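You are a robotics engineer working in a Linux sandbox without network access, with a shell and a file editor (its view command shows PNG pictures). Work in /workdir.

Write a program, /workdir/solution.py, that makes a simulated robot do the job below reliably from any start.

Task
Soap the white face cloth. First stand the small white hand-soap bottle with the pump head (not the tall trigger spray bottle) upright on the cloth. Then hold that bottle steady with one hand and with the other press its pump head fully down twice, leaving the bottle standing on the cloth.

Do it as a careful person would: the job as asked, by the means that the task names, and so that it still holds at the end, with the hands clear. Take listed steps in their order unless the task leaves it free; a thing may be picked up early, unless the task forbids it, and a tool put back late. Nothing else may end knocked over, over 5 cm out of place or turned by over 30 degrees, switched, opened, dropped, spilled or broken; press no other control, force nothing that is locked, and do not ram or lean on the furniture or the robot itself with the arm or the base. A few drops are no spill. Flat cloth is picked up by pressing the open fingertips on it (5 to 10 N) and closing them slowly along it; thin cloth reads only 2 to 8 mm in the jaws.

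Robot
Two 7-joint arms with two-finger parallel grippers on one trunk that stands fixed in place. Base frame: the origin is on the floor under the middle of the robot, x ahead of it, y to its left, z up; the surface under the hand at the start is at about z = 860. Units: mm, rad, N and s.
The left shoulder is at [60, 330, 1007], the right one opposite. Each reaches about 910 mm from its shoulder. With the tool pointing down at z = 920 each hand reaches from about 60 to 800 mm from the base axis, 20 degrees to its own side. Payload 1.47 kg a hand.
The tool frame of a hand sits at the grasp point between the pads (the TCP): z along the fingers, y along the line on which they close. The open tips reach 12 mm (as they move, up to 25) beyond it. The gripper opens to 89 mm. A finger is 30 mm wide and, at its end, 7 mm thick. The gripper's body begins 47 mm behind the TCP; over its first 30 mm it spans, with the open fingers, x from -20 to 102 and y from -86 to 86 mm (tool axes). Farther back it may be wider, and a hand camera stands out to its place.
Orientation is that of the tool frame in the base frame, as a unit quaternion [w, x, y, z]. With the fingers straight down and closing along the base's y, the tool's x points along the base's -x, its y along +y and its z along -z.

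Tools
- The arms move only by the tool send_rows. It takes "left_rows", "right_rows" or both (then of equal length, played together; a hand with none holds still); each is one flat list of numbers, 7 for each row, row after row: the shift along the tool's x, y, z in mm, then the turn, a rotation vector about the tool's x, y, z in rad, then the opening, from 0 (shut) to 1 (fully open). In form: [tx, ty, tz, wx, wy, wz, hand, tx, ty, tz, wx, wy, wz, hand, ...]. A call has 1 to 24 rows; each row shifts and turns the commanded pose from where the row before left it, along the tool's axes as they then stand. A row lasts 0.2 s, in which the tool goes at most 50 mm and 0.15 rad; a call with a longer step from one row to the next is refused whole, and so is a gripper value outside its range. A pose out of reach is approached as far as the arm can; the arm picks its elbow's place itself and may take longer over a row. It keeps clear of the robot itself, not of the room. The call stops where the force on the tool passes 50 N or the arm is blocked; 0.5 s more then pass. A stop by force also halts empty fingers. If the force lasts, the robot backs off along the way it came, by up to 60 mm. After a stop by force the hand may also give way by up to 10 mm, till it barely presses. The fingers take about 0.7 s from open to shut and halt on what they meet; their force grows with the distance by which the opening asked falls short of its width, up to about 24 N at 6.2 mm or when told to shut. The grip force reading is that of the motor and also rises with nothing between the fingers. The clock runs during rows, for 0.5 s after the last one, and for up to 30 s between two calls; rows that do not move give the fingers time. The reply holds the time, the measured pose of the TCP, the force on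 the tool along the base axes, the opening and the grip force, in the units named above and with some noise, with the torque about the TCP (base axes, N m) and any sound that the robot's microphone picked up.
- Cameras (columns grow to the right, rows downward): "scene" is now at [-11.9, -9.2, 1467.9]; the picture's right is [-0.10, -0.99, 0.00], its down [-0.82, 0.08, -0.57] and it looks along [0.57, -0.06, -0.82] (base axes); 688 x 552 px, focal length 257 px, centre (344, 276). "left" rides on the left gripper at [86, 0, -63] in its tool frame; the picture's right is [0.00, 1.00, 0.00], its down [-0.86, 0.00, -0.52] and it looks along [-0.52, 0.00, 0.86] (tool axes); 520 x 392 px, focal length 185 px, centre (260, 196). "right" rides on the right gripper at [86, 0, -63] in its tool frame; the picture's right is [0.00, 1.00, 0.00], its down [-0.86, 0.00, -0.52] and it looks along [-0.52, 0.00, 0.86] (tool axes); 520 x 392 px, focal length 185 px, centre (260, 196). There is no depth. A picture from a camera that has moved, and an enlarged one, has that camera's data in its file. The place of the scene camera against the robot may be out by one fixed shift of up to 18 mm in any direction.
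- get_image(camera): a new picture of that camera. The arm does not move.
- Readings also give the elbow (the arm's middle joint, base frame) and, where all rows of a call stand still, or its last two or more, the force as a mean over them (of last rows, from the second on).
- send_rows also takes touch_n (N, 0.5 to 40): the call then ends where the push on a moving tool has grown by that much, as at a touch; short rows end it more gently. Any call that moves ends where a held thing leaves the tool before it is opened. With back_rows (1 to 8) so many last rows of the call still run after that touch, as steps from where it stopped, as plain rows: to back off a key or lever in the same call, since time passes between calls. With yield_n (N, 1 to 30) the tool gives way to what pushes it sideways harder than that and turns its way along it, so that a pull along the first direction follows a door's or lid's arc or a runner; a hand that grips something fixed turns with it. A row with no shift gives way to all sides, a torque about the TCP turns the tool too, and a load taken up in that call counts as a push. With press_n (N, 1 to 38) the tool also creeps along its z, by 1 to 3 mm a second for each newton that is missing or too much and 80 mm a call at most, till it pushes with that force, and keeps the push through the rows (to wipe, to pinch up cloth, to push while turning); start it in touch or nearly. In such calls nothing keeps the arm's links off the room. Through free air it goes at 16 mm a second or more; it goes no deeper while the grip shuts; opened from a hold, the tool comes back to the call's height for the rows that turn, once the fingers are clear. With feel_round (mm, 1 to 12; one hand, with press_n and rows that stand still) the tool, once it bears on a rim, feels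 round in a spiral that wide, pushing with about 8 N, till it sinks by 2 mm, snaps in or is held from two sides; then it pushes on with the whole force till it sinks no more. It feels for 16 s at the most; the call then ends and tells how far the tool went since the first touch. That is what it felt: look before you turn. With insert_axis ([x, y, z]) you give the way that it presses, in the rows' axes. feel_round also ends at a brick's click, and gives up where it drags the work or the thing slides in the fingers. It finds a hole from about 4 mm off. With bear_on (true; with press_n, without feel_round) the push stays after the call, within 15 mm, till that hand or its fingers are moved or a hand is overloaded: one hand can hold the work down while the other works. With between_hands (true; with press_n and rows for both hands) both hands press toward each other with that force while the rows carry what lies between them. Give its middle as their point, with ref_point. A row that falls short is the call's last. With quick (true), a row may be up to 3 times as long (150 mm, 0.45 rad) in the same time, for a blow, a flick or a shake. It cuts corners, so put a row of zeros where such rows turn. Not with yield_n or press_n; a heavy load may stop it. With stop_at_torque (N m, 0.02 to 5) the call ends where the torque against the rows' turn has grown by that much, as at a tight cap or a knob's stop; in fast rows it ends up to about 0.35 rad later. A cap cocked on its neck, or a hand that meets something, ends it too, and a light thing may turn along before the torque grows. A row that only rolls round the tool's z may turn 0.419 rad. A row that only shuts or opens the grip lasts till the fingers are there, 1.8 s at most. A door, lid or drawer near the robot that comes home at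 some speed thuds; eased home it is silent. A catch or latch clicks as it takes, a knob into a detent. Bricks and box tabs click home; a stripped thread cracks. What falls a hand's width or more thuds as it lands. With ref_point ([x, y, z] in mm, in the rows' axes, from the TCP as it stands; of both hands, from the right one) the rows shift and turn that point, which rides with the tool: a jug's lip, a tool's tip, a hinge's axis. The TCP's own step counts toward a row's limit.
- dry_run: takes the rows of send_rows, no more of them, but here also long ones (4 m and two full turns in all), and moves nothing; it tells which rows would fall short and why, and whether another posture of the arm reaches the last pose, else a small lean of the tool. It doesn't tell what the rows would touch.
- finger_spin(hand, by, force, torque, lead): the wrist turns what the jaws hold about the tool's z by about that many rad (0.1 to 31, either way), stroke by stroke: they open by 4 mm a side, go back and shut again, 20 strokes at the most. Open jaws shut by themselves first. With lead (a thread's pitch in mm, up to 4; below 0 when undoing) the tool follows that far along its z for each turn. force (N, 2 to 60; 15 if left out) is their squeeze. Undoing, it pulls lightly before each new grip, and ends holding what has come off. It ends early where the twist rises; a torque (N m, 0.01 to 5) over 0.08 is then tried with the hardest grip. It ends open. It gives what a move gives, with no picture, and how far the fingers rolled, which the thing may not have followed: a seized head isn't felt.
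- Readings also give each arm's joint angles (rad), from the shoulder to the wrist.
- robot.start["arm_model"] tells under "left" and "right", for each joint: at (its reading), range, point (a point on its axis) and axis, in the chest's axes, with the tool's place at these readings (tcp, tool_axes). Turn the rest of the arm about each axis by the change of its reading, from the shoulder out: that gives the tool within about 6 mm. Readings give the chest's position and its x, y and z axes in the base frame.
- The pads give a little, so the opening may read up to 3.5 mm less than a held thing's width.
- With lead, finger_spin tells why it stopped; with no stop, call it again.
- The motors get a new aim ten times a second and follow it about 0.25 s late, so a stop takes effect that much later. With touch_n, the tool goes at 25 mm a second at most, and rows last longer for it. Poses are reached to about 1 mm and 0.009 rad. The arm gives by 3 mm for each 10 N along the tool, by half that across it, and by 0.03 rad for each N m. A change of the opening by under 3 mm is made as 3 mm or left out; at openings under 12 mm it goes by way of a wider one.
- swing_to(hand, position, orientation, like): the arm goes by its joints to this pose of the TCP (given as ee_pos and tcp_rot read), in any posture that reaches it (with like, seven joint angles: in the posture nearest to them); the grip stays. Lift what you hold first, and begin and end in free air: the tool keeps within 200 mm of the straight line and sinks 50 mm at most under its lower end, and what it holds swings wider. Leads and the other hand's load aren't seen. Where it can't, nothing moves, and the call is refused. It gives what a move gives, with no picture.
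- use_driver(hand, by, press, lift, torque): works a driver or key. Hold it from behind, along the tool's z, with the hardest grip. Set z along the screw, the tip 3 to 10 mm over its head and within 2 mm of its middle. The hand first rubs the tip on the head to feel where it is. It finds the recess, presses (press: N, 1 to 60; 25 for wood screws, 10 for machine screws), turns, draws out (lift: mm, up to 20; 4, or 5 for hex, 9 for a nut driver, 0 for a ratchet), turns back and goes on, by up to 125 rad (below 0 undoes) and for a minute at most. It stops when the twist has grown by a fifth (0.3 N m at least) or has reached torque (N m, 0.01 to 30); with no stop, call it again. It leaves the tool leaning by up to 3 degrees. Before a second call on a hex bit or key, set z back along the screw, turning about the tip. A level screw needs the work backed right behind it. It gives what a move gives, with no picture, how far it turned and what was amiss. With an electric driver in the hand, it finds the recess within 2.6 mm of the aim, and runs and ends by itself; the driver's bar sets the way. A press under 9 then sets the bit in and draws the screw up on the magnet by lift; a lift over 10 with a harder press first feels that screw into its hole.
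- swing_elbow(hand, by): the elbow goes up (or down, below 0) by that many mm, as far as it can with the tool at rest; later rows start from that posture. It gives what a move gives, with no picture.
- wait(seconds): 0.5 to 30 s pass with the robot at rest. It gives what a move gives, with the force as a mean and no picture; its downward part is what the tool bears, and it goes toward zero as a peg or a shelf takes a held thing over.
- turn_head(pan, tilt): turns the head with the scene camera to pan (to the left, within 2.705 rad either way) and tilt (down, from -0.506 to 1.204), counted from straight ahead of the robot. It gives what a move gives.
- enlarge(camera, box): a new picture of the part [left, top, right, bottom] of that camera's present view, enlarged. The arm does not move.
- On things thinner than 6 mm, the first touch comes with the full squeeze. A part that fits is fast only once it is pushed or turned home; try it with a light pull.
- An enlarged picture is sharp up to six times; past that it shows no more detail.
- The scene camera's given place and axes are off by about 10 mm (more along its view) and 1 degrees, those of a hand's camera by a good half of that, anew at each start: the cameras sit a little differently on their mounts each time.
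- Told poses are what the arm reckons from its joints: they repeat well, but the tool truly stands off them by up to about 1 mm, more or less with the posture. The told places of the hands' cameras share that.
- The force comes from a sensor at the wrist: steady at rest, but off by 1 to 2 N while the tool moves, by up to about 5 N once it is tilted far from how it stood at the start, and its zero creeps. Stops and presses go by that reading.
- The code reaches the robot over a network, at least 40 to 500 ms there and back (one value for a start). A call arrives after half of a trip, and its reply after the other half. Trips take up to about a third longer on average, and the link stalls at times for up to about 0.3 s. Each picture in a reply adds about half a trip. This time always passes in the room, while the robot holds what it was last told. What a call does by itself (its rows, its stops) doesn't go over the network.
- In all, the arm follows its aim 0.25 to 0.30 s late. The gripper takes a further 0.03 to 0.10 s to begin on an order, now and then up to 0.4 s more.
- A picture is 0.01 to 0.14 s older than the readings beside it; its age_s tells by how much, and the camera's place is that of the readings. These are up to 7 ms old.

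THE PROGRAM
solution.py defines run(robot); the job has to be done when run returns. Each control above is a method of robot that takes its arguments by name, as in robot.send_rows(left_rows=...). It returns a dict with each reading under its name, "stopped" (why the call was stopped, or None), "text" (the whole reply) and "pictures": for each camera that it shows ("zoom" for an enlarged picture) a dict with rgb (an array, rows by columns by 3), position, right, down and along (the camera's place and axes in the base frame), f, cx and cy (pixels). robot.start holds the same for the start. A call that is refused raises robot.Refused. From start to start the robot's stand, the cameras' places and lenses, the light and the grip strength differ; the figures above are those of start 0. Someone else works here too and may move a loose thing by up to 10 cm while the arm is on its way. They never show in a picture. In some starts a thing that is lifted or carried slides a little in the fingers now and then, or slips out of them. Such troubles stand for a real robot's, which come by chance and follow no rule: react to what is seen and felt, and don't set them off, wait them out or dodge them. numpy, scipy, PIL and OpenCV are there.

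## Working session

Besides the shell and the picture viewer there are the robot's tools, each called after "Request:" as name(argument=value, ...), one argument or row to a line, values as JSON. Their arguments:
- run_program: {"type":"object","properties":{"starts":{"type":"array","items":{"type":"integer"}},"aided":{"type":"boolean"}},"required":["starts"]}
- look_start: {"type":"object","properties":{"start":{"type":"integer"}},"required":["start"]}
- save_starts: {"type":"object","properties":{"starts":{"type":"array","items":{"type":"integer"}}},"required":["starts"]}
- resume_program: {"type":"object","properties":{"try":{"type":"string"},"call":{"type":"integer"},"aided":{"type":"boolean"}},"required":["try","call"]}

Start 0 reads:
time: 0.0
left_ee_pos: [320.0, 18.7, 1220.9]
left_tcp_rot: [0.0, 0.0, 1.0, 0.0]
left_wrist_force: [0.0, 0.0, 0.0]
left_torque: [0.0, 0.0, 0.0]
left_gripper_width: 88.8
left_grip_force: 0.0
left_joint angles: [0.693, -0.117, 0.161, 1.424, 0.019, 1.833, -2.283]
left_elbow: [68.0, 312.2, 1304.0]
right_ee_pos: [308.2, -345.3, 1259.5]
right_tcp_rot: [0.0, 0.0, 1.0, 0.0]
right_wrist_force: [0.0, 0.0, 0.0]
right_torque: [0.0, 0.0, 0.0]
right_gripper_width: 88.8
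right_grip_force: 0.0
right_joint angles: [1.515, -0.866, -0.525, 1.578, -0.529, 2.283, -2.351]
right_elbow: [74.9, -525.0, 1232.1]
chest position: [-0.0, -0.0, 1007.0]
chest axes: [[1.0, -0.0002, 0.0], [0.0002, 1.0, 0.0], [0.0, 0.0, 1.0]]
head pan, tilt: [-0.101, 0.967]
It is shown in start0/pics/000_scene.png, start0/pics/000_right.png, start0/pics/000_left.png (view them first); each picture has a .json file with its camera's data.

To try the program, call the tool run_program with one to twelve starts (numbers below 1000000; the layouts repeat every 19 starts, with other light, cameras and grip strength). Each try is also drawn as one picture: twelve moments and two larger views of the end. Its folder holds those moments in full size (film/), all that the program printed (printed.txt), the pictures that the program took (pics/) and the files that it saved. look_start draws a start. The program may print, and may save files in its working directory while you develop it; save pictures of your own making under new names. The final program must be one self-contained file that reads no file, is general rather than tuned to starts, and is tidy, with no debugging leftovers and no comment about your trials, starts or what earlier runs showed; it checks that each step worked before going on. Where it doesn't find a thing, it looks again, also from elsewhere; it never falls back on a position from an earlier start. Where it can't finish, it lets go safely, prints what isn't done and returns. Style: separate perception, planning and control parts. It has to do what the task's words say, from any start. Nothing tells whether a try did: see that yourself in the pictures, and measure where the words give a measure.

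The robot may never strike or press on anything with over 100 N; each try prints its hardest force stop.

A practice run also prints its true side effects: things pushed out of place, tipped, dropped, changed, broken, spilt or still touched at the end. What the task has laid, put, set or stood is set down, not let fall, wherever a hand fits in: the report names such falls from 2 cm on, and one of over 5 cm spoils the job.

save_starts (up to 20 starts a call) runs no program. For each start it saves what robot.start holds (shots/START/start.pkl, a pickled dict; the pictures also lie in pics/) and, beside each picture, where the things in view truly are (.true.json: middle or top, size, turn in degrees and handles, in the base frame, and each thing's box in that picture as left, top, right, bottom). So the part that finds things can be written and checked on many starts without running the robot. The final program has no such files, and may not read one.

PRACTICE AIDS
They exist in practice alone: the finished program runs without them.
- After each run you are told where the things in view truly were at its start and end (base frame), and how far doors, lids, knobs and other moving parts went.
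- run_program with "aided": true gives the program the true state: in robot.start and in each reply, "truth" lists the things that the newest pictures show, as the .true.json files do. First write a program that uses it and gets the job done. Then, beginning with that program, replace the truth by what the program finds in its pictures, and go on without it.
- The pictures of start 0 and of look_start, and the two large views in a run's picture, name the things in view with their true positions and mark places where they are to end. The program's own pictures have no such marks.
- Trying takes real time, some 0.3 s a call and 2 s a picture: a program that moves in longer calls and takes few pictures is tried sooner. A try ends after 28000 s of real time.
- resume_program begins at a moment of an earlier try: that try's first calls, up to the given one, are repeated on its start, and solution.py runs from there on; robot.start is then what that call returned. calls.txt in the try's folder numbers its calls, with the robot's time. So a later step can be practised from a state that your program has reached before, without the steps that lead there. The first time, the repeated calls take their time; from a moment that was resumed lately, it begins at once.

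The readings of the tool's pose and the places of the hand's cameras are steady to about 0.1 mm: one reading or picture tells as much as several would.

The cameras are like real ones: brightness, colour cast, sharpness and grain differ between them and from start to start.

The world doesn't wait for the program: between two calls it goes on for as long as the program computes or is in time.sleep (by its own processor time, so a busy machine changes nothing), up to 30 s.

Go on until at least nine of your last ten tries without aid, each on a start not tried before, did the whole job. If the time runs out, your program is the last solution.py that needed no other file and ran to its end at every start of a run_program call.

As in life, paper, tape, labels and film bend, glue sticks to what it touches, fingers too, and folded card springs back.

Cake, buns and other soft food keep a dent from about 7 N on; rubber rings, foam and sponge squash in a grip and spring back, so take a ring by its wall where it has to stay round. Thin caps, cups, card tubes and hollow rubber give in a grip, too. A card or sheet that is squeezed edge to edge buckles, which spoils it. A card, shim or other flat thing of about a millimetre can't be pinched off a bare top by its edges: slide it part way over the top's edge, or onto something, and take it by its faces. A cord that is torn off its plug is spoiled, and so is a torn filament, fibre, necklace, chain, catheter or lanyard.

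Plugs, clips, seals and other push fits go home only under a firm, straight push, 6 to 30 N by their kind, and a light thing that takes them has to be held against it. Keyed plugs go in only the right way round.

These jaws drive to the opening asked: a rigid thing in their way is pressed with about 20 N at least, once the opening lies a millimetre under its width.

```bash
cd /workdir; ls -laR . | head -50; cat start0/pics/*.json; nproc; free -g; python3 -c "import sys,cv2,scipy,numpy; print(sys.version, cv2.__version__, scipy.__version__, numpy.__version__)"
```

```text
.:
total 16
drwxr-xr-x  4 agent agent 4096 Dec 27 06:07 .
drwxr-xr-x 22 root  root  4096 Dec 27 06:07 ..
drwxr-xr-x  2 agent agent 4096 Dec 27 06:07 pics
drwxr-xr-x  3 agent agent 4096 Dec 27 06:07 start0

./pics:
total 8
drwxr-xr-x 2 agent agent 4096 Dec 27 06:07 .
drwxr-xr-x 4 agent agent 4096 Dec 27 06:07 ..

./start0:
total 12
drwxr-xr-x 3 agent agent 4096 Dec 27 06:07 .
drwxr-xr-x 4 agent agent 4096 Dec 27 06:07 ..
drwxr-xr-x 2 agent agent 4096 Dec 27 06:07 pics

./start0/pics:
total 1180
drwxr-xr-x 2 agent agent   4096 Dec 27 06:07 .
drwxr-xr-x 3 agent agent   4096 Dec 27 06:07 ..
-rw-r--r-- 1 agent agent    193 Jan  1  1970 000_left.json
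-rw-r--r-- 1 agent agent 292912 Jan  1  1970 000_left.png
-rw-r--r-- 1 agent agent    194 Jan  1  1970 000_right.json
-rw-r--r-- 1 agent agent 325710 Jan  1  1970 000_right.png
-rw-r--r-- 1 agent agent    195 Jan  1  1970 000_scene.json
-rw-r--r-- 1 agent agent 563091 Jan  1  1970 000_scene.png
{"position": [233.8, 18.9, 1283.8], "right": [-0.0001, 1.0, 0.0003], "down": [0.8561, -0.0001, 0.5167], "along": [0.5168, 0.0003, -0.8561], "f": 185.3, "cx": 260.0, "cy": 196.0, "age_s": 0.041}{"position": [221.5, -345.3, 1322.5], "right": [0.0003, 1.0, 0.0012], "down": [0.8559, -0.0009, 0.5172], "along": [0.5172, 0.0009, -0.8559], "f": 185.3, "cx": 260.0, "cy": 196.0, "age_s": 0.044}{"position": [-11.9, -9.2, 1467.9], "right": [-0.1017, -0.9948, 0.0], "down": [-0.8185, 0.0837, -0.5684], "along": [0.5655, -0.0578, -0.8227], "f": 256.6, "cx": 344.0, "cy": 276.0, "age_s": 0.02}2
               total        used        free      shared  buff/cache   available
Mem:               3           0           3           0           0           3
Swap:              0           0           0
3.13.15 (main, Aug  5 2026, 12:25:43) [GCC 15.3.0] 4.12.0 1.16.1 2.3.5
```

View /workdir/start0/pics/000_scene.png

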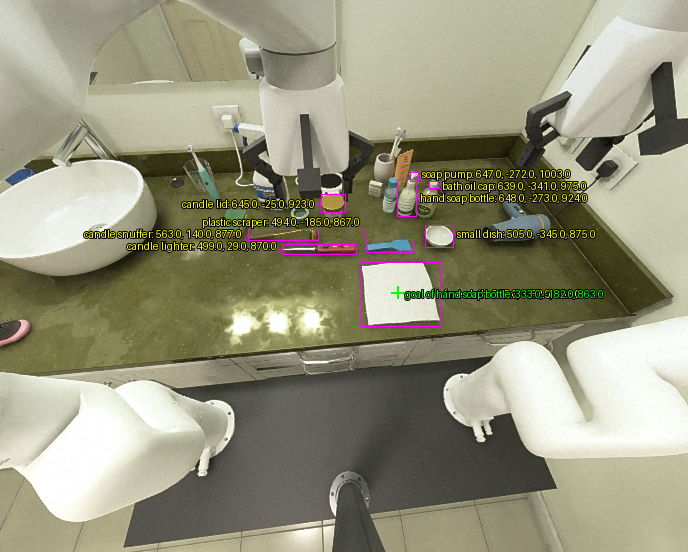

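View /workdir/start0/pics/000_right.png

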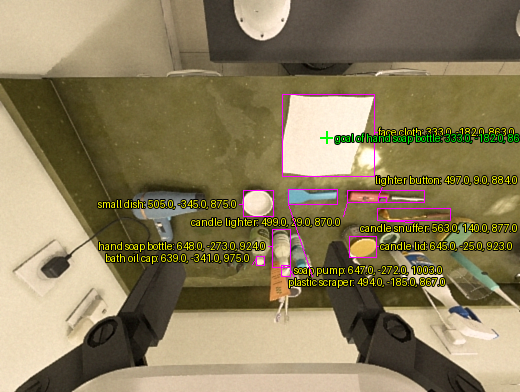

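View /workdir/start0/pics/000_left.png

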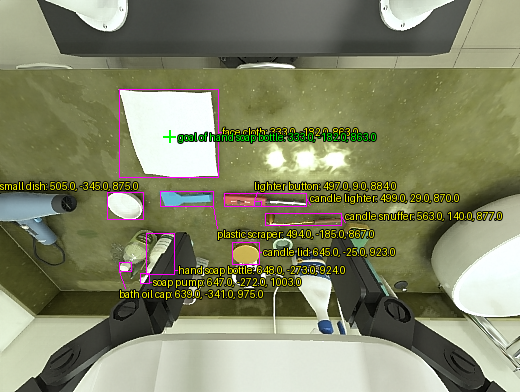

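Request:
save_starts(
  starts=[0,1,2,3,4,5,6,7,8,9,10,11,12,13,14,15,16,17,18],
)

```text
shots/0: start.pkl, pics/000_scene.true.json, pics/000_right.true.json, pics/000_left.true.json
shots/1: start.pkl, pics/000_scene.true.json, pics/000_right.true.json, pics/000_left.true.json
shots/2: start.pkl, pics/000_scene.true.json, pics/000_right.true.json, pics/000_left.true.json
shots/3: start.pkl, pics/000_scene.true.json, pics/000_right.true.json, pics/000_left.true.json
shots/4: start.pkl, pics/000_scene.true.json, pics/000_right.true.json, pics/000_left.true.json
shots/5: start.pkl, pics/000_scene.true.json, pics/000_right.true.json, pics/000_left.true.json
shots/6: start.pkl, pics/000_scene.true.json, pics/000_right.true.json, pics/000_left.true.json
shots/7: start.pkl, pics/000_scene.true.json, pics/000_right.true.json, pics/000_left.true.json
shots/8: start.pkl, pics/000_scene.true.json, pics/000_right.true.json, pics/000_left.true.json
shots/9: start.pkl, pics/000_scene.true.json, pics/000_right.true.json, pics/000_left.true.json
shots/10: start.pkl, pics/000_scene.true.json, pics/000_right.true.json, pics/000_left.true.json
shots/11: start.pkl, pics/000_scene.true.json, pics/000_right.true.json, pics/000_left.true.json
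shots/12: start.pkl, pics/000_scene.true.json, pics/000_right.true.json, pics/000_left.true.json
shots/13: start.pkl, pics/000_scene.true.json, pics/000_right.true.json, pics/000_left.true.json
shots/14: start.pkl, pics/000_scene.true.json, pics/000_right.true.json, pics/000_left.true.json
shots/15: start.pkl, pics/000_scene.true.json, pics/000_right.true.json, pics/000_left.true.json
shots/16: start.pkl, pics/000_scene.true.json, pics/000_right.true.json, pics/000_left.true.json
shots/17: start.pkl, pics/000_scene.true.json, pics/000_right.true.json, pics/000_left.true.json
shots/18: start.pkl, pics/000_scene.true.json, pics/000_right.true.json, pics/000_left.true.json
```

```bash
cd /workdir; ls shots/0 shots/0/pics; cat shots/0/pics/000_scene.true.json; echo; python3 -c "
import pickle,pprint
s=pickle.load(open('shots/0/start.pkl','rb'))
for k,v in s.items():
    if k=='pictures':
        for c,p in v.items(): print(c,{a:(b.shape if hasattr(b,'shape') else b) for a,b in p.items()})
    else: print(repr(k),type(v),v)
"
```

```text
shots/0:
pics
start.pkl

shots/0/pics:
000_left.json
000_left.png
000_left.true.json
000_right.json
000_right.png
000_right.true.json
000_scene.json
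000_scene.png
000_scene.true.json
{"time_s": 0.0, "things": [{"name": "hand soap bottle", "centre": [648.0, -273.0, 924.0], "size": [52.0, 52.0, 128.0], "yaw": -117.0, "tilt": 0, "foot_top_z": [860.0, 988.0], "box": [397, 179, 416, 216]}, {"name": "face cloth", "centre": [333.0, -182.0, 863.0], "corners": [[425.0, -92.0, 863.0], [240.0, -85.0, 863.0], [234.0, -269.0, 864.0], [420.0, -276.0, 863.0]], "top_z": 865.0, "own_corners": [[240.0, -85.0, 863.0], [234.0, -269.0, 864.0], [420.0, -276.0, 863.0], [425.0, -92.0, 863.0]], "lies_open": 1.0, "box": [361, 262, 440, 326]}, {"name": "soap pump", "centre": [647.0, -272.0, 1003.0], "handles": [[648.0, -273.0, 1010.0]], "moves": "slides", "axis": [0.0, 0.0, -1.0], "now": -0.0, "shut_open": [0.0, 9.0], "box": [410, 172, 418, 181]}, {"name": "lighter button", "centre": [497.0, 9.0, 884.0], "handles": [[497.0, 9.0, 888.0]], "moves": "slides", "axis": [0.0, 0.0, -1.0], "now": -0.0, "shut_open": [0.0, 5.0]}, {"name": "candle lighter", "centre": [499.0, 29.0, 870.0], "size": [223.0, 28.0, 20.0], "yaw": 86.0, "tilt": 0, "foot_top_z": [860.0, 880.0], "box": [283, 244, 356, 254]}, {"name": "bath oil cap", "centre": [639.0, -341.0, 975.0], "size": [23.0, 23.0, 12.0], "yaw": -125.0, "tilt": 0, "foot_top_z": [969.0, 981.0], "box": [429, 181, 438, 188]}, {"name": "small dish", "centre": [505.0, -345.0, 875.0], "size": [85.0, 83.0, 30.0], "yaw": -90.0, "tilt": 0, "foot_top_z": [860.0, 890.0], "box": [425, 225, 453, 247]}, {"name": "candle snuffer", "centre": [563.0, 140.0, 877.0], "size": [221.0, 30.0, 36.0], "yaw": 88.0, "tilt": 0, "foot_top_z": [859.0, 896.0], "box": [248, 229, 318, 240]}, {"name": "candle lid", "centre": [645.0, -25.0, 923.0], "size": [78.0, 77.0, 12.0], "yaw": -90.0, "tilt": 0, "foot_top_z": [917.0, 929.0], "box": [321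, 194, 345, 212]}, {"name": "plastic scraper", "centre": [494.0, -185.0, 867.0], "size": [140.0, 50.0, 14.0], "yaw": -86.0, "tilt": 0, "foot_top_z": [860.0, 874.0], "box": [366, 239, 412, 252]}]}
'stopped' <class 'NoneType'> None
'text' <class 'str'> time: 0.0
left_ee_pos: [320.0, 18.7, 1220.9]
left_tcp_rot: [0.0, 0.0, 1.0, 0.0]
left_wrist_force: [0.0, 0.0, 0.0]
left_torque: [0.0, 0.0, 0.0]
left_gripper_width: 88.8
left_grip_force: 0.0
left_joint angles: [0.693, -0.117, 0.161, 1.424, 0.019, 1.833, -2.283]
left_elbow: [68.0, 312.2, 1304.0]
right_ee_pos: [308.2, -345.3, 1259.5]
right_tcp_rot: [0.0, 0.0, 1.0, 0.0]
right_wrist_force: [0.0, 0.0, 0.0]
right_torque: [0.0, 0.0, 0.0]
right_gripper_width: 88.8
right_grip_force: 0.0
right_joint angles: [1.515, -0.866, -0.525, 1.578, -0.529, 2.283, -2.351]
right_elbow: [74.9, -525.0, 1232.1]
chest position: [-0.0, -0.0, 1007.0]
chest axes: [[1.0, -0.0002, 0.0], [0.0002, 1.0, 0.0], [0.0, 0.0, 1.0]]
head pan, tilt: [-0.101, 0.967]
'time' <class 'float'> 0.0
'left_ee_pos' <class 'list'> [320.0, 18.7, 1220.9]
'left_tcp_rot' <class 'list'> [0.0, 0.0, 1.0, 0.0]
'left_wrist_force' <class 'list'> [0.0, 0.0, 0.0]
'left_torque' <class 'list'> [0.0, 0.0, 0.0]
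'left_gripper_width' <class 'float'> 88.8
'left_grip_force' <class 'float'> 0.0
'left_joint angles' <class 'list'> [0.693, -0.117, 0.161, 1.424, 0.019, 1.833, -2.283]
'left_elbow' <class 'list'> [68.0, 312.2, 1304.0]
'right_ee_pos' <class 'list'> [308.2, -345.3, 1259.5]
'right_tcp_rot' <class 'list'> [0.0, 0.0, 1.0, 0.0]
'right_wrist_force' <class 'list'> [0.0, 0.0, 0.0]
'right_torque' <class 'list'> [0.0, 0.0, 0.0]
'right_gripper_width' <class 'float'> 88.8
'right_grip_force' <class 'float'> 0.0
'right_joint angles' <class 'list'> [1.515, -0.866, -0.525, 1.578, -0.529, 2.283, -2.351]
'right_elbow' <class 'list'> [74.9, -525.0, 1232.1]
'chest position' <class 'list'> [-0.0, -0.0, 1007.0]
'chest axes' <class 'list'> [[1.0, -0.0002, 0.0], [0.0002, 1.0, 0.0], [0.0, 0.0, 1.0]]
'head pan, tilt' <class 'list'> [-0.101, 0.967]
scene {'position': (3,), 'right': (3,), 'down': (3,), 'along': (3,), 'f': 256.6, 'cx': 344.0, 'cy': 276.0, 'age_s': 0.02, 'rgb': (552, 688, 3)}
right {'position': (3,), 'right': (3,), 'down': (3,), 'along': (3,), 'f': 185.3, 'cx': 260.0, 'cy': 196.0, 'age_s': 0.044, 'rgb': (392, 520, 3)}
left {'position': (3,), 'right': (3,), 'down': (3,), 'along': (3,), 'f': 185.3, 'cx': 260.0, 'cy': 196.0, 'age_s': 0.041, 'rgb': (392, 520, 3)}
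'arm_model' <class 'dict'> {'left': {'at': [0.69342, -0.11659, 0.1604, 1.42384, 0.01937, 1.8326, -2.28359], 'range': [[-3.05433, 3.05433], [-2.02458, 2.05949], [-3.05433, 3.05433], [-0.05236, 3.15905], [-3.05433, 3.05433], [-1.65806, 3.10669], [-3.05433, 3.05433]], 'point': [[60.0, 330.0, 0.0], [60.0, 330.0, 0.0], [33.8, 351.8, 291.0], [68.0, 312.4, 297.0], [270.1, 76.4, 460.6], [270.1, 76.4, 460.6], [319.9, 18.9, 363.6]], 'axis': [[0.0, 0.0, -1.0], [0.6392, 0.769, 0.0], [0.0895, -0.0744, -0.9932], [0.753, 0.6578, 0.0186], [-0.6318, 0.7306, -0.259], [0.7564, 0.6541, -0.0001], [0.0, 0.0001, 1.0]], 'slides': [False, False, False, False, False, False, False], 'tcp': [319.9, 18.9, 213.8], 'tool_axes': [[-1.0, -0.0002, 0.0], [-0.0002, 1.0, -0.0001], [0.0, -0.0001, -1.0]]}, 'right': {'at': [1.51547, -0.86551, -0.52534, 1.57743, -0.52918, 2.28307, -2.35061], 'range': [[-3.05433, 3.05433], [-2.02458, 2.05949], [-3.05433, 3.05433], [-0.05236, 3.15905], [-3.05433, 3.05433], [-1.65806, 3.10669], [-3.05433, 3.05433]], 'point': [[60.0, -330.0, 0.0], [60.0, -330.0, 0.0], [47.7, -552.8, 189.9], [75.6, -524.8, 224.5], [254.8, -399.4, 499.2], [254.8, -399.4, 499.2], [308.3, -345.3, 402.3]], 'axis': [[0.0, 0.0, 1.0], [-0.9985, 0.0552, 0.0], [-0.0421, -0.7602, 0.6483], [-0.8459, 0.3724, 0.3818], [0.5319, 0.5374, 0.6544], [-0.7108, 0.7034, 0.0001], [0.0007, 0.0008, -1.0]], 'slides': [False, False, False, False, False, False, False], 'tcp': [308.4, -345.2, 252.5], 'tool_axes': [[-1.0, 0.0004, -0.0007], [0.0004, 1.0, 0.0008], [0.0007, 0.0008, -1.0]]}}
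```

```bash
cd /workdir; cat > summ.py <<'E'
import json,pickle,sys,glob,os
for i in sorted(int(os.path.basename(d)) for d in glob.glob('shots/*')):
    s=pickle.load(open(f'shots/{i}/start.pkl','rb'))
    T={}
    for c in ['scene','left','right']:
        for t in json.load(open(f'shots/{i}/pics/000_{c}.true.json'))['things']:
            T.setdefault(t['name'],t)
    b=T.get('hand soap bottle',{});c=T.get('face cloth',{});p=T.get('soap pump',{})
    print(i,'bottle',b.get('centre'),b.get('size'),b.get('yaw'),b.get('foot_top_z'),'pump',p.get('centre'),p.get('handles'),p.get('shut_open'),'cloth',c.get('centre'),'L',s['left_ee_pos'],'R',s['right_ee_pos'],s['head pan, tilt'],s['pictures']['scene']['position'], s['chest position'])
    print('     ',[(k,v['centre']) for k,v in T.items() if k not in('hand soap bottle','face cloth','soap pump')])
E
python3 summ.py
python3 -c "
from PIL import Image
import numpy as np
for k in range(0,19,4):
    ims=[Image.open(f'shots/{i}/pics/000_scene.png').convert('RGB') for i in range(k,min(k+4,19))]
    W=Image.new('RGB',(688*2,552*2))
    for j,im in enumerate(ims): W.paste(im,((j%2)*688,(j//2)*552))
    W.save(f'pics/m{k}.png')
"
```

```text
0 bottle [648.0, -273.0, 924.0] [52.0, 52.0, 128.0] -117.0 [860.0, 988.0] pump [647.0, -272.0, 1003.0] [[648.0, -273.0, 1010.0]] [0.0, 9.0] cloth [333.0, -182.0, 863.0] L [320.0, 18.7, 1220.9] R [308.2, -345.3, 1259.5] [-0.101, 0.967] [ -11.9   -9.2 1467.9] [-0.0, -0.0, 1007.0]
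      [('lighter button', [497.0, 9.0, 884.0]), ('candle lighter', [499.0, 29.0, 870.0]), ('bath oil cap', [639.0, -341.0, 975.0]), ('small dish', [505.0, -345.0, 875.0]), ('candle snuffer', [563.0, 140.0, 877.0]), ('candle lid', [645.0, -25.0, 923.0]), ('plastic scraper', [494.0, -185.0, 867.0])]
1 bottle [648.0, -373.0, 924.0] [52.0, 52.0, 128.0] -117.0 [860.0, 988.0] pump [647.0, -372.0, 1003.0] [[648.0, -373.0, 1010.0]] [0.0, 9.0] cloth [333.0, -282.0, 863.0] L [319.3, -22.5, 1169.5] R [343.0, -409.4, 1238.1] [-0.443, 0.757] [  -5.7  -45.9 1488.6] [0.2, -0.1, 1006.9]
      [('lighter button', [497.0, -91.0, 884.0]), ('candle lighter', [499.0, -71.0, 870.0]), ('candle snuffer', [563.0, 40.0, 877.0]), ('bath oil cap', [639.0, -441.0, 975.0]), ('small dish', [505.0, -445.0, 875.0]), ('candle lid', [645.0, -125.0, 923.0]), ('plastic scraper', [494.0, -285.0, 867.0]), ('mouthwash cap', [665.0, -320.0, 970.0]), ('spray bottle trigger', [735.0, 110.0, 1085.0]), ('jar candle', [645.0, -125.0, 893.0]), ('tealight holder', [650.0, -15.0, 873.0]), ('bath oil bottle', [639.0, -441.0, 919.0])]
2 bottle [698.0, -273.0, 924.0] [52.0, 52.0, 128.0] -117.0 [860.0, 988.0] pump [697.0, -272.0, 1003.0] [[698.0, -273.0, 1010.0]] [0.0, 9.0] cloth [383.0, -182.0, 863.0] L [319.8, -11.0, 1243.7] R [318.9, -335.0, 1212.8] [-0.07, 0.867] [  -3.5   -7.  1477.4] [0.1, -0.1, 1007.0]
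      [('small dish', [555.0, -345.0, 875.0]), ('lighter button', [547.0, 9.0, 884.0]), ('candle lighter', [549.0, 29.0, 870.0]), ('bath oil cap', [689.0, -341.0, 975.0]), ('plastic scraper', [544.0, -185.0, 867.0])]
3 bottle [748.0, -372.0, 924.0] [52.0, 52.0, 128.0] -117.0 [860.0, 988.0] pump [747.0, -372.0, 1003.0] [[748.0, -372.0, 1010.0]] [0.0, 9.0] cloth [433.0, -282.0, 863.0] L [320.3, -3.2, 1248.6] R [314.8, -389.7, 1266.4] [-0.34, 0.705] [   1.7  -36.6 1494.3] [-0.3, -0.1, 1007.2]
      []
4 bottle [648.0, -323.0, 924.0] [52.0, 52.0, 128.0] -117.0 [860.0, 988.0] pump [647.0, -322.0, 1003.0] [[648.0, -323.0, 1010.0]] [0.0, 9.0] cloth [333.0, -232.0, 863.0] L [320.5, 2.2, 1195.7] R [306.7, -409.5, 1284.7] [-0.244, 0.899] [  -8.6  -23.4 1474.3] [0.1, 0.0, 1007.0]
      [('lighter button', [497.0, -41.0, 884.0]), ('candle lighter', [499.0, -21.0, 870.0]), ('candle snuffer', [563.0, 90.0, 877.0]), ('candle lid', [645.0, -75.0, 923.0]), ('plastic scraper', [494.0, -235.0, 867.0])]
5 bottle [698.0, -173.0, 924.0] [52.0, 52.0, 128.0] -117.0 [860.0, 988.0] pump [697.0, -172.0, 1003.0] [[698.0, -173.0, 1010.0]] [0.0, 9.0] cloth [383.0, -82.0, 863.0] L [318.6, 35.1, 1169.9] R [325.7, -217.1, 1250.1] [-0.489, 0.977] [ -22.9  -41.9 1466.9] [0.2, -0.1, 1007.0]
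      [('lighter button', [547.0, 109.0, 884.0]), ('candle lighter', [549.0, 129.0, 870.0]), ('plastic scraper', [544.0, -85.0, 867.0]), ('small dish', [555.0, -245.0, 875.0])]
6 bottle [748.0, -223.0, 924.0] [52.0, 52.0, 128.0] -117.0 [860.0, 988.0] pump [747.0, -222.0, 1003.0] [[748.0, -223.0, 1010.0]] [0.0, 9.0] cloth [433.0, -132.0, 863.0] L [391.2, 9.8, 1169.5] R [289.5, -264.4, 1211.2] [-0.042, 0.887] [  -4.9   -4.2 1475.4] [-0.1, 0.0, 1007.0]
      [('lighter button', [597.0, 59.0, 884.0]), ('candle lighter', [599.0, 78.0, 870.0]), ('plastic scraper', [594.0, -135.0, 867.0]), ('candle lid', [745.0, 25.0, 923.0]), ('candle snuffer', [663.0, 190.0, 877.0])]
7 bottle [648.0, -273.0, 924.0] [52.0, 52.0, 128.0] -117.0 [860.0, 988.0] pump [647.0, -272.0, 1003.0] [[648.0, -273.0, 1010.0]] [0.0, 9.0] cloth [333.0, -182.0, 863.0] L [319.3, 24.3, 1169.7] R [282.4, -271.2, 1239.4] [-0.724, 0.908] [ -30.6  -63.3 1473.3] [0.0, -0.0, 1007.0]
      [('lighter button', [497.0, 9.0, 884.0]), ('candle lighter', [499.0, 29.0, 870.0]), ('candle snuffer', [563.0, 140.0, 877.0]), ('plastic scraper', [494.0, -185.0, 867.0]), ('candle lid', [645.0, -25.0, 923.0]), ('jar candle', [645.0, -25.0, 893.0]), ('small dish', [505.0, -345.0, 875.0]), ('bath oil cap', [639.0, -341.0, 975.0]), ('tealight holder', [650.0, 85.0, 873.0])]
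8 bottle [648.0, -372.0, 924.0] [52.0, 52.0, 128.0] -117.0 [860.0, 988.0] pump [647.0, -372.0, 1003.0] [[648.0, -372.0, 1010.0]] [0.0, 9.0] cloth [333.0, -282.0, 863.0] L [316.8, -49.3, 1169.9] R [325.3, -483.3, 1208.6] [-0.747, 0.922] [ -32.8  -64.1 1472.1] [0.2, -0.0, 1007.0]
      [('lighter button', [497.0, -91.0, 884.0]), ('candle lighter', [499.0, -71.0, 870.0]), ('small dish', [505.0, -445.0, 875.0]), ('bath oil cap', [639.0, -441.0, 975.0]), ('candle snuffer', [563.0, 40.0, 877.0]), ('candle lid', [645.0, -125.0, 923.0]), ('plastic scraper', [494.0, -285.0, 867.0]), ('hair dryer', [566.0, -689.0, 883.0]), ('bath oil bottle', [639.0, -441.0, 919.0]), ('jar candle', [645.0, -125.0, 893.0]), ('mouthwash cap', [665.0, -320.0, 970.0]), ('tealight holder', [650.0, -15.0, 873.0])]
9 bottle [698.0, -273.0, 924.0] [52.0, 52.0, 128.0] -117.0 [860.0, 988.0] pump [697.0, -272.0, 1003.0] [[698.0, -273.0, 1010.0]] [0.0, 9.0] cloth [383.0, -182.0, 863.0] L [318.9, 20.4, 1170.5] R [417.1, -491.4, 1208.1] [-0.504, 0.866] [ -15.4  -47.8 1477.5] [-0.0, -0.0, 1006.9]
      [('hair dryer', [616.0, -589.0, 883.0]), ('lighter button', [547.0, 9.0, 884.0]), ('hair dryer plug', [600.0, -788.0, 1053.0]), ('candle lighter', [549.0, 29.0, 870.0]), ('bath oil cap', [689.0, -341.0, 975.0]), ('small dish', [555.0, -345.0, 875.0]), ('plastic scraper', [544.0, -185.0, 867.0]), ('candle snuffer', [613.0, 140.0, 877.0]), ('bath oil bottle', [689.0, -341.0, 919.0]), ('candle lid', [695.0, -25.0, 923.0])]
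10 bottle [748.0, -372.0, 924.0] [52.0, 52.0, 128.0] -117.0 [860.0, 988.0] pump [747.0, -372.0, 1003.0] [[748.0, -372.0, 1010.0]] [0.0, 9.0] cloth [433.0, -282.0, 863.0] L [390.8, 2.1, 1169.6] R [351.4, -411.0, 1220.6] [-0.508, 0.73] [  -7.3  -52.8 1491.6] [0.1, -0.1, 1007.0]
      [('lighter button', [597.0, -91.0, 884.0]), ('candle lighter', [599.0, -71.0, 870.0]), ('candle snuffer', [663.0, 40.0, 877.0]), ('small dish', [605.0, -445.0, 875.0]), ('candle lid', [745.0, -125.0, 923.0]), ('plastic scraper', [594.0, -285.0, 867.0])]
11 bottle [648.0, -323.0, 924.0] [52.0, 52.0, 128.0] -117.0 [860.0, 988.0] pump [647.0, -322.0, 1003.0] [[648.0, -323.0, 1010.0]] [0.0, 9.0] cloth [333.0, -232.0, 863.0] L [316.9, -46.4, 1169.8] R [319.7, -334.7, 1225.0] [-0.442, 0.757] [  -5.7  -45.5 1488.5] [-0.1, 0.1, 1007.0]
      [('lighter button', [497.0, -41.0, 884.0]), ('candle lighter', [499.0, -21.0, 870.0]), ('plastic scraper', [494.0, -235.0, 867.0]), ('small dish', [505.0, -395.0, 875.0]), ('candle snuffer', [563.0, 90.0, 877.0]), ('bath oil cap', [639.0, -391.0, 975.0]), ('candle lid', [645.0, -75.0, 923.0]), ('mouthwash cap', [665.0, -270.0, 970.0]), ('jar candle', [645.0, -75.0, 893.0])]
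12 bottle [698.0, -173.0, 924.0] [52.0, 52.0, 128.0] -117.0 [860.0, 988.0] pump [697.0, -172.0, 1003.0] [[698.0, -173.0, 1010.0]] [0.0, 9.0] cloth [383.0, -82.0, 863.0] L [316.6, 49.2, 1241.0] R [318.0, -227.7, 1222.0] [-0.096, 0.899] [  -6.3   -9.2 1474.1] [-0.0, 0.2, 1007.0]
      [('small dish', [555.0, -245.0, 875.0]), ('lighter button', [547.0, 109.0, 884.0]), ('candle lighter', [549.0, 129.0, 870.0]), ('bath oil cap', [689.0, -241.0, 975.0]), ('plastic scraper', [544.0, -85.0, 867.0])]
13 bottle [748.0, -223.0, 924.0] [52.0, 52.0, 128.0] -117.0 [860.0, 988.0] pump [747.0, -222.0, 1003.0] [[748.0, -223.0, 1010.0]] [0.0, 9.0] cloth [433.0, -132.0, 863.0] L [383.7, 77.6, 1203.1] R [259.8, -187.1, 1297.5] [-0.288, 0.798] [  -2.5  -29.4 1484.3] [-0.1, -0.2, 1006.8]
      [('lighter button', [597.0, 59.0, 884.0]), ('candle lighter', [599.0, 78.0, 870.0]), ('candle snuffer', [663.0, 190.0, 877.0]), ('plastic scraper', [594.0, -135.0, 867.0])]
14 bottle [698.0, -273.0, 924.0] [52.0, 52.0, 128.0] -117.0 [860.0, 988.0] pump [697.0, -272.0, 1003.0] [[698.0, -273.0, 1010.0]] [0.0, 9.0] cloth [383.0, -182.0, 863.0] L [319.7, -25.2, 1169.6] R [281.2, -271.5, 1218.8] [-0.03, 0.794] [   2.1   -3.1 1484.8] [-0.1, 0.0, 1006.9]
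      [('lighter button', [547.0, 9.0, 884.0]), ('candle lighter', [549.0, 29.0, 870.0]), ('plastic scraper', [544.0, -185.0, 867.0]), ('candle snuffer', [613.0, 140.0, 877.0]), ('candle lid', [695.0, -25.0, 923.0]), ('small dish', [555.0, -345.0, 875.0])]
15 bottle [748.0, -372.0, 924.0] [52.0, 52.0, 128.0] -117.0 [860.0, 988.0] pump [747.0, -372.0, 1003.0] [[748.0, -372.0, 1010.0]] [0.0, 9.0] cloth [433.0, -282.0, 863.0] L [319.7, -23.0, 1169.5] R [324.1, -457.8, 1254.7] [-0.738, 0.799] [ -25.2  -69.8 1484.2] [-0.0, 0.2, 1006.9]
      [('lighter button', [597.0, -91.0, 884.0]), ('candle lighter', [599.0, -71.0, 870.0])]
16 bottle [648.0, -323.0, 924.0] [52.0, 52.0, 128.0] -117.0 [860.0, 988.0] pump [647.0, -322.0, 1003.0] [[648.0, -323.0, 1010.0]] [0.0, 9.0] cloth [333.0, -232.0, 863.0] L [317.3, -47.4, 1169.9] R [259.8, -293.0, 1295.2] [-0.372, 0.892] [ -11.8  -35.2 1475. ] [0.1, -0.2, 1007.2]
      [('lighter button', [497.0, -41.0, 884.0]), ('candle lighter', [499.0, -21.0, 870.0]), ('plastic scraper', [494.0, -235.0, 867.0]), ('candle snuffer', [563.0, 90.0, 877.0]), ('candle lid', [645.0, -75.0, 923.0]), ('jar candle', [645.0, -75.0, 893.0])]
17 bottle [698.0, -173.0, 924.0] [52.0, 52.0, 128.0] -117.0 [860.0, 988.0] pump [697.0, -172.0, 1003.0] [[698.0, -173.0, 1010.0]] [0.0, 9.0] cloth [383.0, -82.0, 863.0] L [457.8, 64.8, 1213.1] R [331.0, -209.6, 1285.3] [-0.037, 0.939] [  -9.1   -3.4 1470.5] [0.1, 0.0, 1007.1]
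      [('lighter button', [547.0, 109.0, 884.0]), ('candle lighter', [549.0, 129.0, 870.0]), ('candle lid', [695.0, 75.0, 923.0]), ('plastic scraper', [544.0, -85.0, 867.0]), ('mouthwash cap', [715.0, -120.0, 970.0]), ('jar candle', [695.0, 75.0, 893.0]), ('candle snuffer', [613.0, 240.0, 877.0]), ('spray bottle trigger', [785.0, 310.0, 1085.0]), ('tealight holder', [700.0, 185.0, 873.0]), ('mouthwash bottle', [715.0, -120.0, 918.0]), ('bath oil cap', [689.0, -241.0, 975.0])]
18 bottle [748.0, -223.0, 924.0] [52.0, 52.0, 128.0] -117.0 [860.0, 988.0] pump [747.0, -222.0, 1003.0] [[748.0, -223.0, 1010.0]] [0.0, 9.0] cloth [433.0, -132.0, 863.0] L [317.9, 36.1, 1170.4] R [293.7, -259.8, 1190.3] [-0.26, 0.798] [  -1.5  -26.7 1484.5] [0.1, 0.1, 1007.0]
      [('lighter button', [597.0, 59.0, 884.0]), ('candle lighter', [599.0, 78.0, 870.0]), ('plastic scraper', [594.0, -135.0, 867.0]), ('small dish', [605.0, -295.0, 875.0])]
```

View /workdir/pics/m0.png

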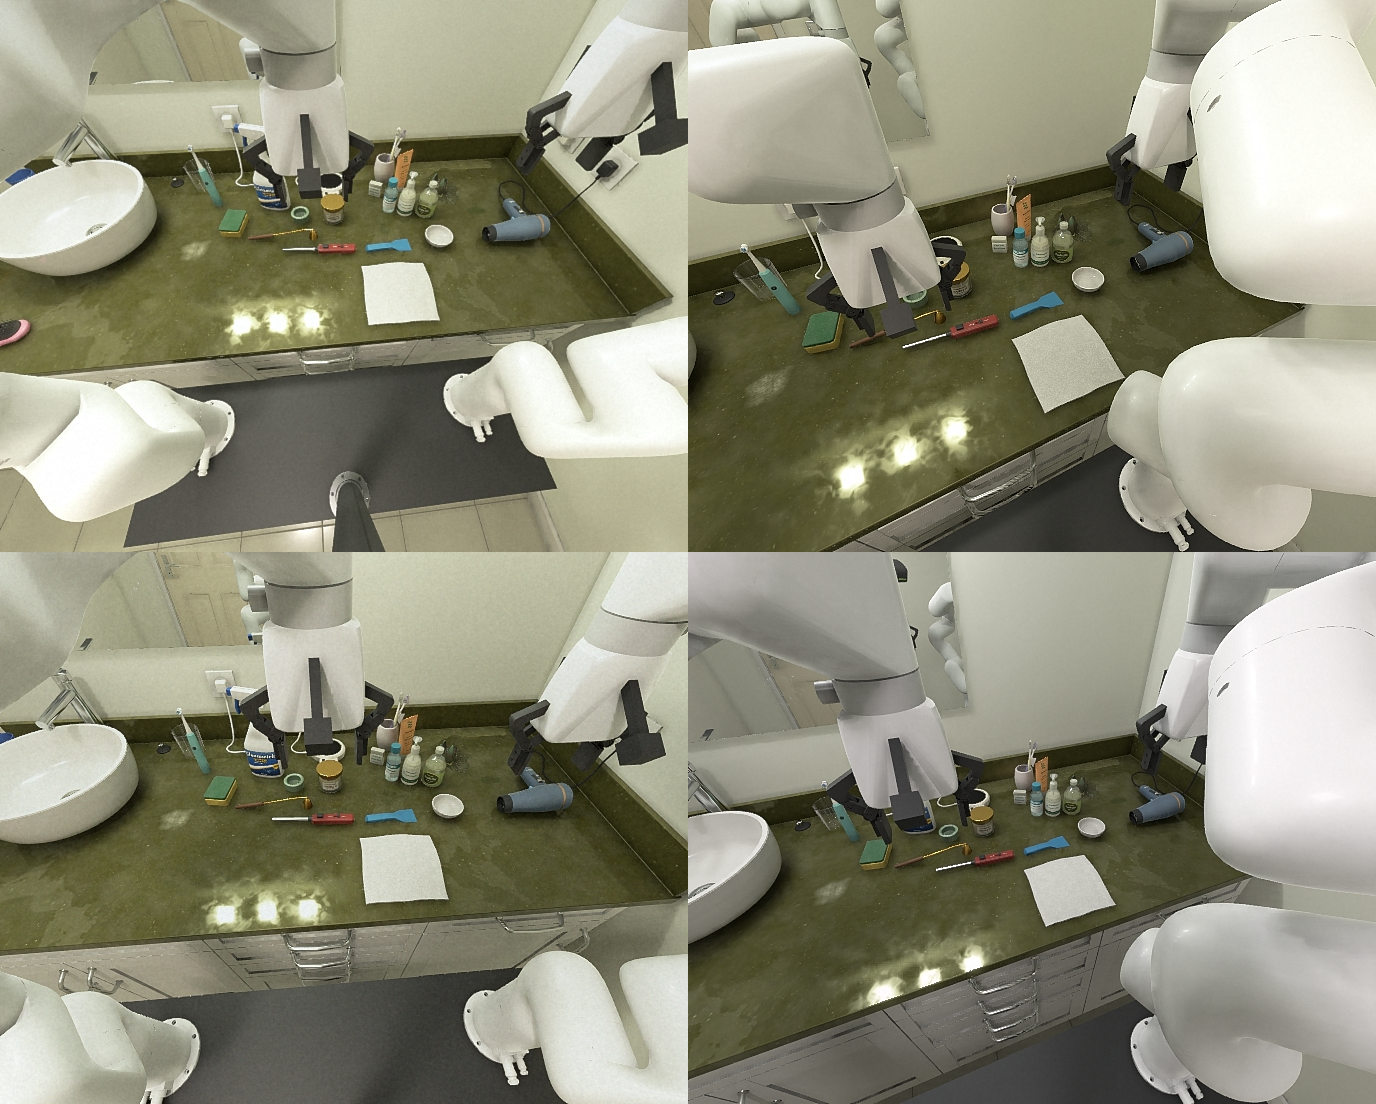

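View /workdir/pics/m4.png

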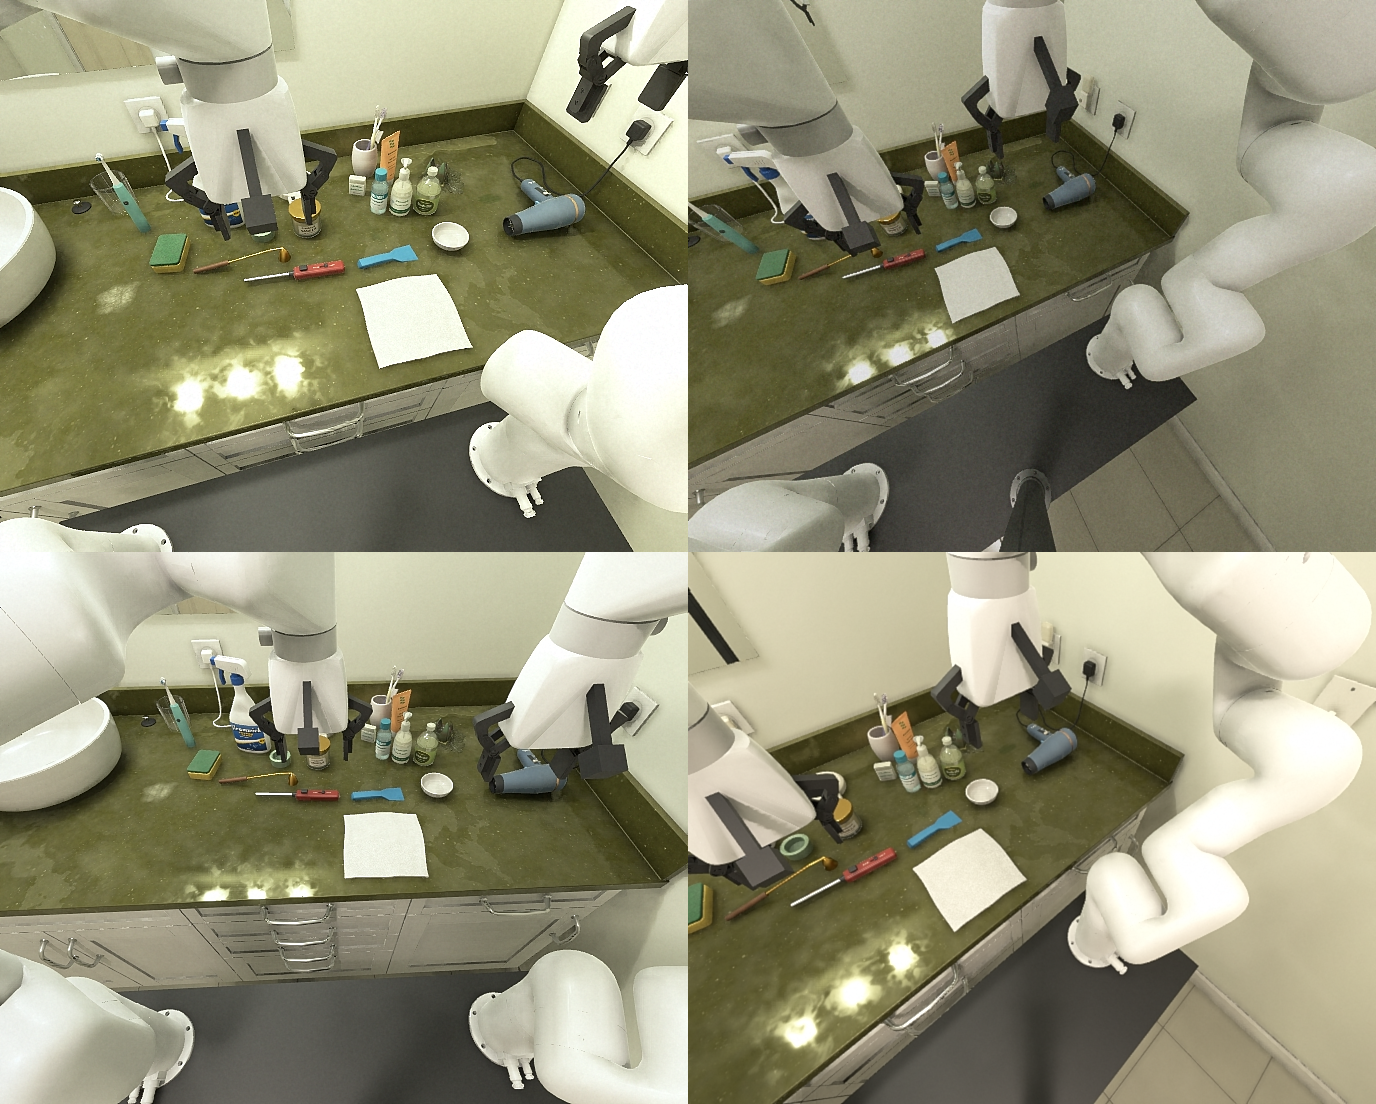

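```bash
cd /workdir; cat > solution.py <<'E'
import numpy as np, pickle
from scipy.spatial.transform import Rotation as Rot
def R_of(q): return Rot.from_quat([q[1],q[2],q[3],q[0]]).as_matrix()
def proj(p,X):
    d=np.asarray(X,float)-p['position']; z=d@p['along']
    return np.array([p['cx']+p['f']*(d@p['right'])/z,p['cy']+p['f']*(d@p['down'])/z])
def rows(p0,R0,p1,R1,g,step=40,ang=0.13):
    rv=Rot.from_matrix(R0.T@R1).as_rotvec()
    n=max(1,int(np.ceil(max(np.linalg.norm(p1-p0)/step,np.linalg.norm(rv)/ang))))
    out=[];R=R0
    for i in range(n):
        out+=list(R.T@(p1-p0)/n)+list(rv/n)+[g]
        R=R@Rot.from_rotvec(rv/n).as_matrix()
    return [float(x) for x in out]
def zoom(robot,cam,pic,X,half):
    u,v=proj(pic,X)
    return robot.enlarge(camera=cam,box=[int(u-half),int(v-half),int(u+half),int(v+half)])
def run(robot):
    s=robot.start
    T={t['name']:t for t in (s['truth']['things'] if isinstance(s['truth'],dict) else s['truth'])}
    b=np.array(T['hand soap bottle']['centre'])
    r=zoom(robot,'scene',s['pictures']['scene'],b+[0,0,20],50)
    print(r['text']); print({k:(v if k!='rgb' else v.shape) for k,v in r['pictures']['zoom'].items()})
    p=np.array(s['right_ee_pos']);R=R_of(s['right_tcp_rot'])
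    for tgt,pitch in [(b+[-130,0,170],0.0),(b+[-110,0,130],0.5),(b+[40,0,220],0.0)]:
        R1=Rot.from_rotvec([0,-pitch,0]).as_matrix()@np.diag([-1.,1,-1])
        r=robot.send_rows(right_rows=rows(p,R,tgt,R1,1.0))
        print(r['text'], r['pictures'].keys())
        p=np.array(r['right_ee_pos']);R=R_of(r['right_tcp_rot'])
        r=robot.get_image(camera='right')
        print(r['text'])
        try:
            r=zoom(robot,'right',r['pictures']['right'],b+[0,0,20],70)
        except robot.Refused as e: print(e)
E
```

```text
(no output)
```

Request:
run_program(
  starts=[0],
  aided=true,
)

```text
start 0: the program ran to its end; ended at 11 s after 10 calls; force stops 0; side effects: none; picture: runs/002_start0/film.png
truly, at the start (base frame, mm): hand soap bottle middle [648.0, -273.0, 924.0], turned -117.0 degrees; face cloth middle [333.0, -182.0, 863.0], its own corners [[240.0, -85.0, 863.0], [234.0, -269.0, 864.0], [420.0, -276.0, 863.0], [425.0, -92.0, 863.0]], 100% lying open; soap pump middle [647.0, -272.0, 1003.0], slid to -0.0 (shut 0.0, open 9.0); lighter button middle [497.0, 9.0, 884.0], slid to -0.0 (shut 0.0, open 5.0); candle lighter middle [499.0, 29.0, 870.0], turned 86.0 degrees; bath oil cap middle [639.0, -341.0, 975.0], turned -125.0 degrees; small dish middle [505.0, -345.0, 875.0], turned -90.0 degrees; candle snuffer middle [563.0, 140.0, 877.0], turned 88.0 degrees; candle lid middle [645.0, -25.0, 923.0], turned -90.0 degrees; plastic scraper middle [494.0, -185.0, 867.0], turned -86.0 degrees
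truly, at the end (base frame, mm): hand soap bottle middle [648.0, -273.0, 924.0], turned -117.0 degrees; face cloth middle [333.0, -182.0, 863.0], its own corners [[240.0, -85.0, 863.0], [234.0, -269.0, 864.0], [420.0, -276.0, 863.0], [425.0, -92.0, 863.0]], 100% lying open; soap pump middle [647.0, -272.0, 1003.0], slid to -0.0 (shut 0.0, open 9.0); mouthwash cap middle [665.0, -220.0, 970.0], turned -130.0 degrees; bath oil cap middle [639.0, -341.0, 975.0], turned -125.0 degrees; face wash tube middle [772.0, -279.0, 935.0], turned 119.0 degrees; toothbrush middle [823.0, -249.0, 959.0], turned 157.0 degrees; mouthwash bottle middle [665.0, -220.0, 918.0], turned -130.0 degrees; bath oil bottle middle [639.0, -341.0, 919.0], turned -125.0 degrees; toothbrush middle [840.0, -249.0, 950.0], turned 140.0 degrees; travel toothbrush middle [830.0, -250.0, 926.0], turned -129.0 degrees; floss lid middle [746.0, -185.0, 906.0], turned to -0.0 degrees (shut 0.0, open 120.0); dental floss box middle [746.0, -185.0, 880.0], turned -118.0 degrees; tube cap middle [772.0, -279.0, 870.0], turned 119.0 degrees; toothbrush holder middle [834.0, -231.0, 904.0], turned -90.0 degrees; burnt-down candle middle [754.0, -422.0, 894.0], turned -126.0 degrees
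truly, parts that move: soap pump slides from 0 (shut) to 9 (open) mm: -0 at the start, -0 to -0 on the way, -0 at the end; lighter button slides from 0 (shut) to 5 (open) mm: -0 at the start, -0 to -0 on the way, -0 at the end; floss lid turns from 0 (shut) to 120 (open) degrees: -0 at the start, -0 to -0 on the way, -0 at the end; lighter safety slide slides from 0 (shut) to 10 (open) mm: 0 at the start, 0 to 0 on the way, 0 at the end
que: [-0.04, -0.01, 0.0]
left_gripper_width: 88.8
left_grip_force: 0.1
left_joint angles: [0.693, -0.117, 0.161, 1.424, 0.019, 1.833, -2.283]
left_elbow: [68.0, 312.2, 1304.0]
right_ee_pos: [518.4, -272.9, 1094.4]
right_tcp_rot: [-0.002, 0.0, 1.0, 0.0]
right_wrist_force: [0.0, -0.2, 0.1]
right_torque: [0.03, -0.01, -0.01]
right_gripper_width: 88.8
right_grip_force: 0.1
right_joint angles: [1.953, -0.801, -1.211, 1.674, -0.75, 1.756, -2.431]
right_elbow: [179.1, -495.1, 1224.0]
right joints allow a turn about the tool's z of: [5.934, -0.873]
chest position: [-0.0, -0.0, 1007.0]
chest axes: [[1.0, 0.0, 0.0], [0.0, 1.0, 0.0], [0.0, 0.0, 1.0]]
head pan, tilt: [-0.101, 0.967] dict_keys([])
taken
time: 6.2
left_ee_pos: [319.9, 18.6, 1220.9]
left_tcp_rot: [0.0, 0.0, 1.0, 0.0]
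left_wrist_force: [-0.2, 0.1, 0.1]
left_torque: [-0.01, -0.02, 0.0]
left_gripper_width: 88.8
left_grip_force: 0.1
left_joint angles: [0.693, -0.117, 0.161, 1.424, 0.019, 1.833, -2.283]
left_elbow: [68.0, 312.2, 1304.0]
right_ee_pos: [538.1, -273.3, 1054.3]
right_tcp_rot: [0.249, 0.002, 0.969, 0.001]
right_wrist_force: [0.8, 0.2, 0.4]
right_torque: [-0.05, 0.1, -0.02]
right_gripper_width: 88.8
right_grip_force: 0.0
right_joint angles: [1.609, -0.984, -1.03, 2.222, -1.189, 1.255, -2.215]
right_elbow: [114.2, -557.0, 1191.6]
right joints allow a turn about the tool's z of: [5.76, -0.873]
chest position: [-0.0, -0.1, 1007.0]
chest axes: [[1.0, -0.0001, 0.0], [0.0001, 1.0, 0.0001], [0.0, -0.0001, 1.0]]
head pan, tilt: [-0.101, 0.967] dict_keys([])
taken
time: 9.8
left_ee_pos: [320.0, 18.9, 1220.9]
left_tcp_rot: [0.0, 0.0, 1.0, 0.0]
left_wrist_force: [0.0, 0.3, 0.1]
left_torque: [-0.04, -0.01, 0.0]
left_gripper_width: 88.8
left_grip_force: 0.1
left_joint angles: [0.693, -0.117, 0.161, 1.424, 0.019, 1.833, -2.283]
left_elbow: [68.1, 313.0, 1304.0]
right_ee_pos: [672.9, -272.4, 1135.0]
right_tcp_rot: [0.026, -0.001, 1.0, 0.0]
right_wrist_force: [-0.2, -0.2, -0.1]
right_torque: [0.03, -0.03, -0.01]
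right_gripper_width: 88.8
right_grip_force: 0.0
right_joint angles: [2.873, -0.871, -1.801, 0.578, -1.002, 1.983, -2.786]
right_elbow: [297.1, -342.0, 1187.0]
right hand out of reach, approached as far as the arm can: row 5 (row 5: the arm is stretched; short by 18.0 mm and 0.052 rad)
right joints allow a turn about the tool's z of: [5.934, -0.175]
chest position: [-0.0, -0.0, 1007.0]
chest axes: [[1.0, 0.0001, 0.0], [-0.0001, 1.0, 0.0], [0.0, 0.0, 1.0]]
head pan, tilt: [-0.101, 0.967] dict_keys([])
taken
```

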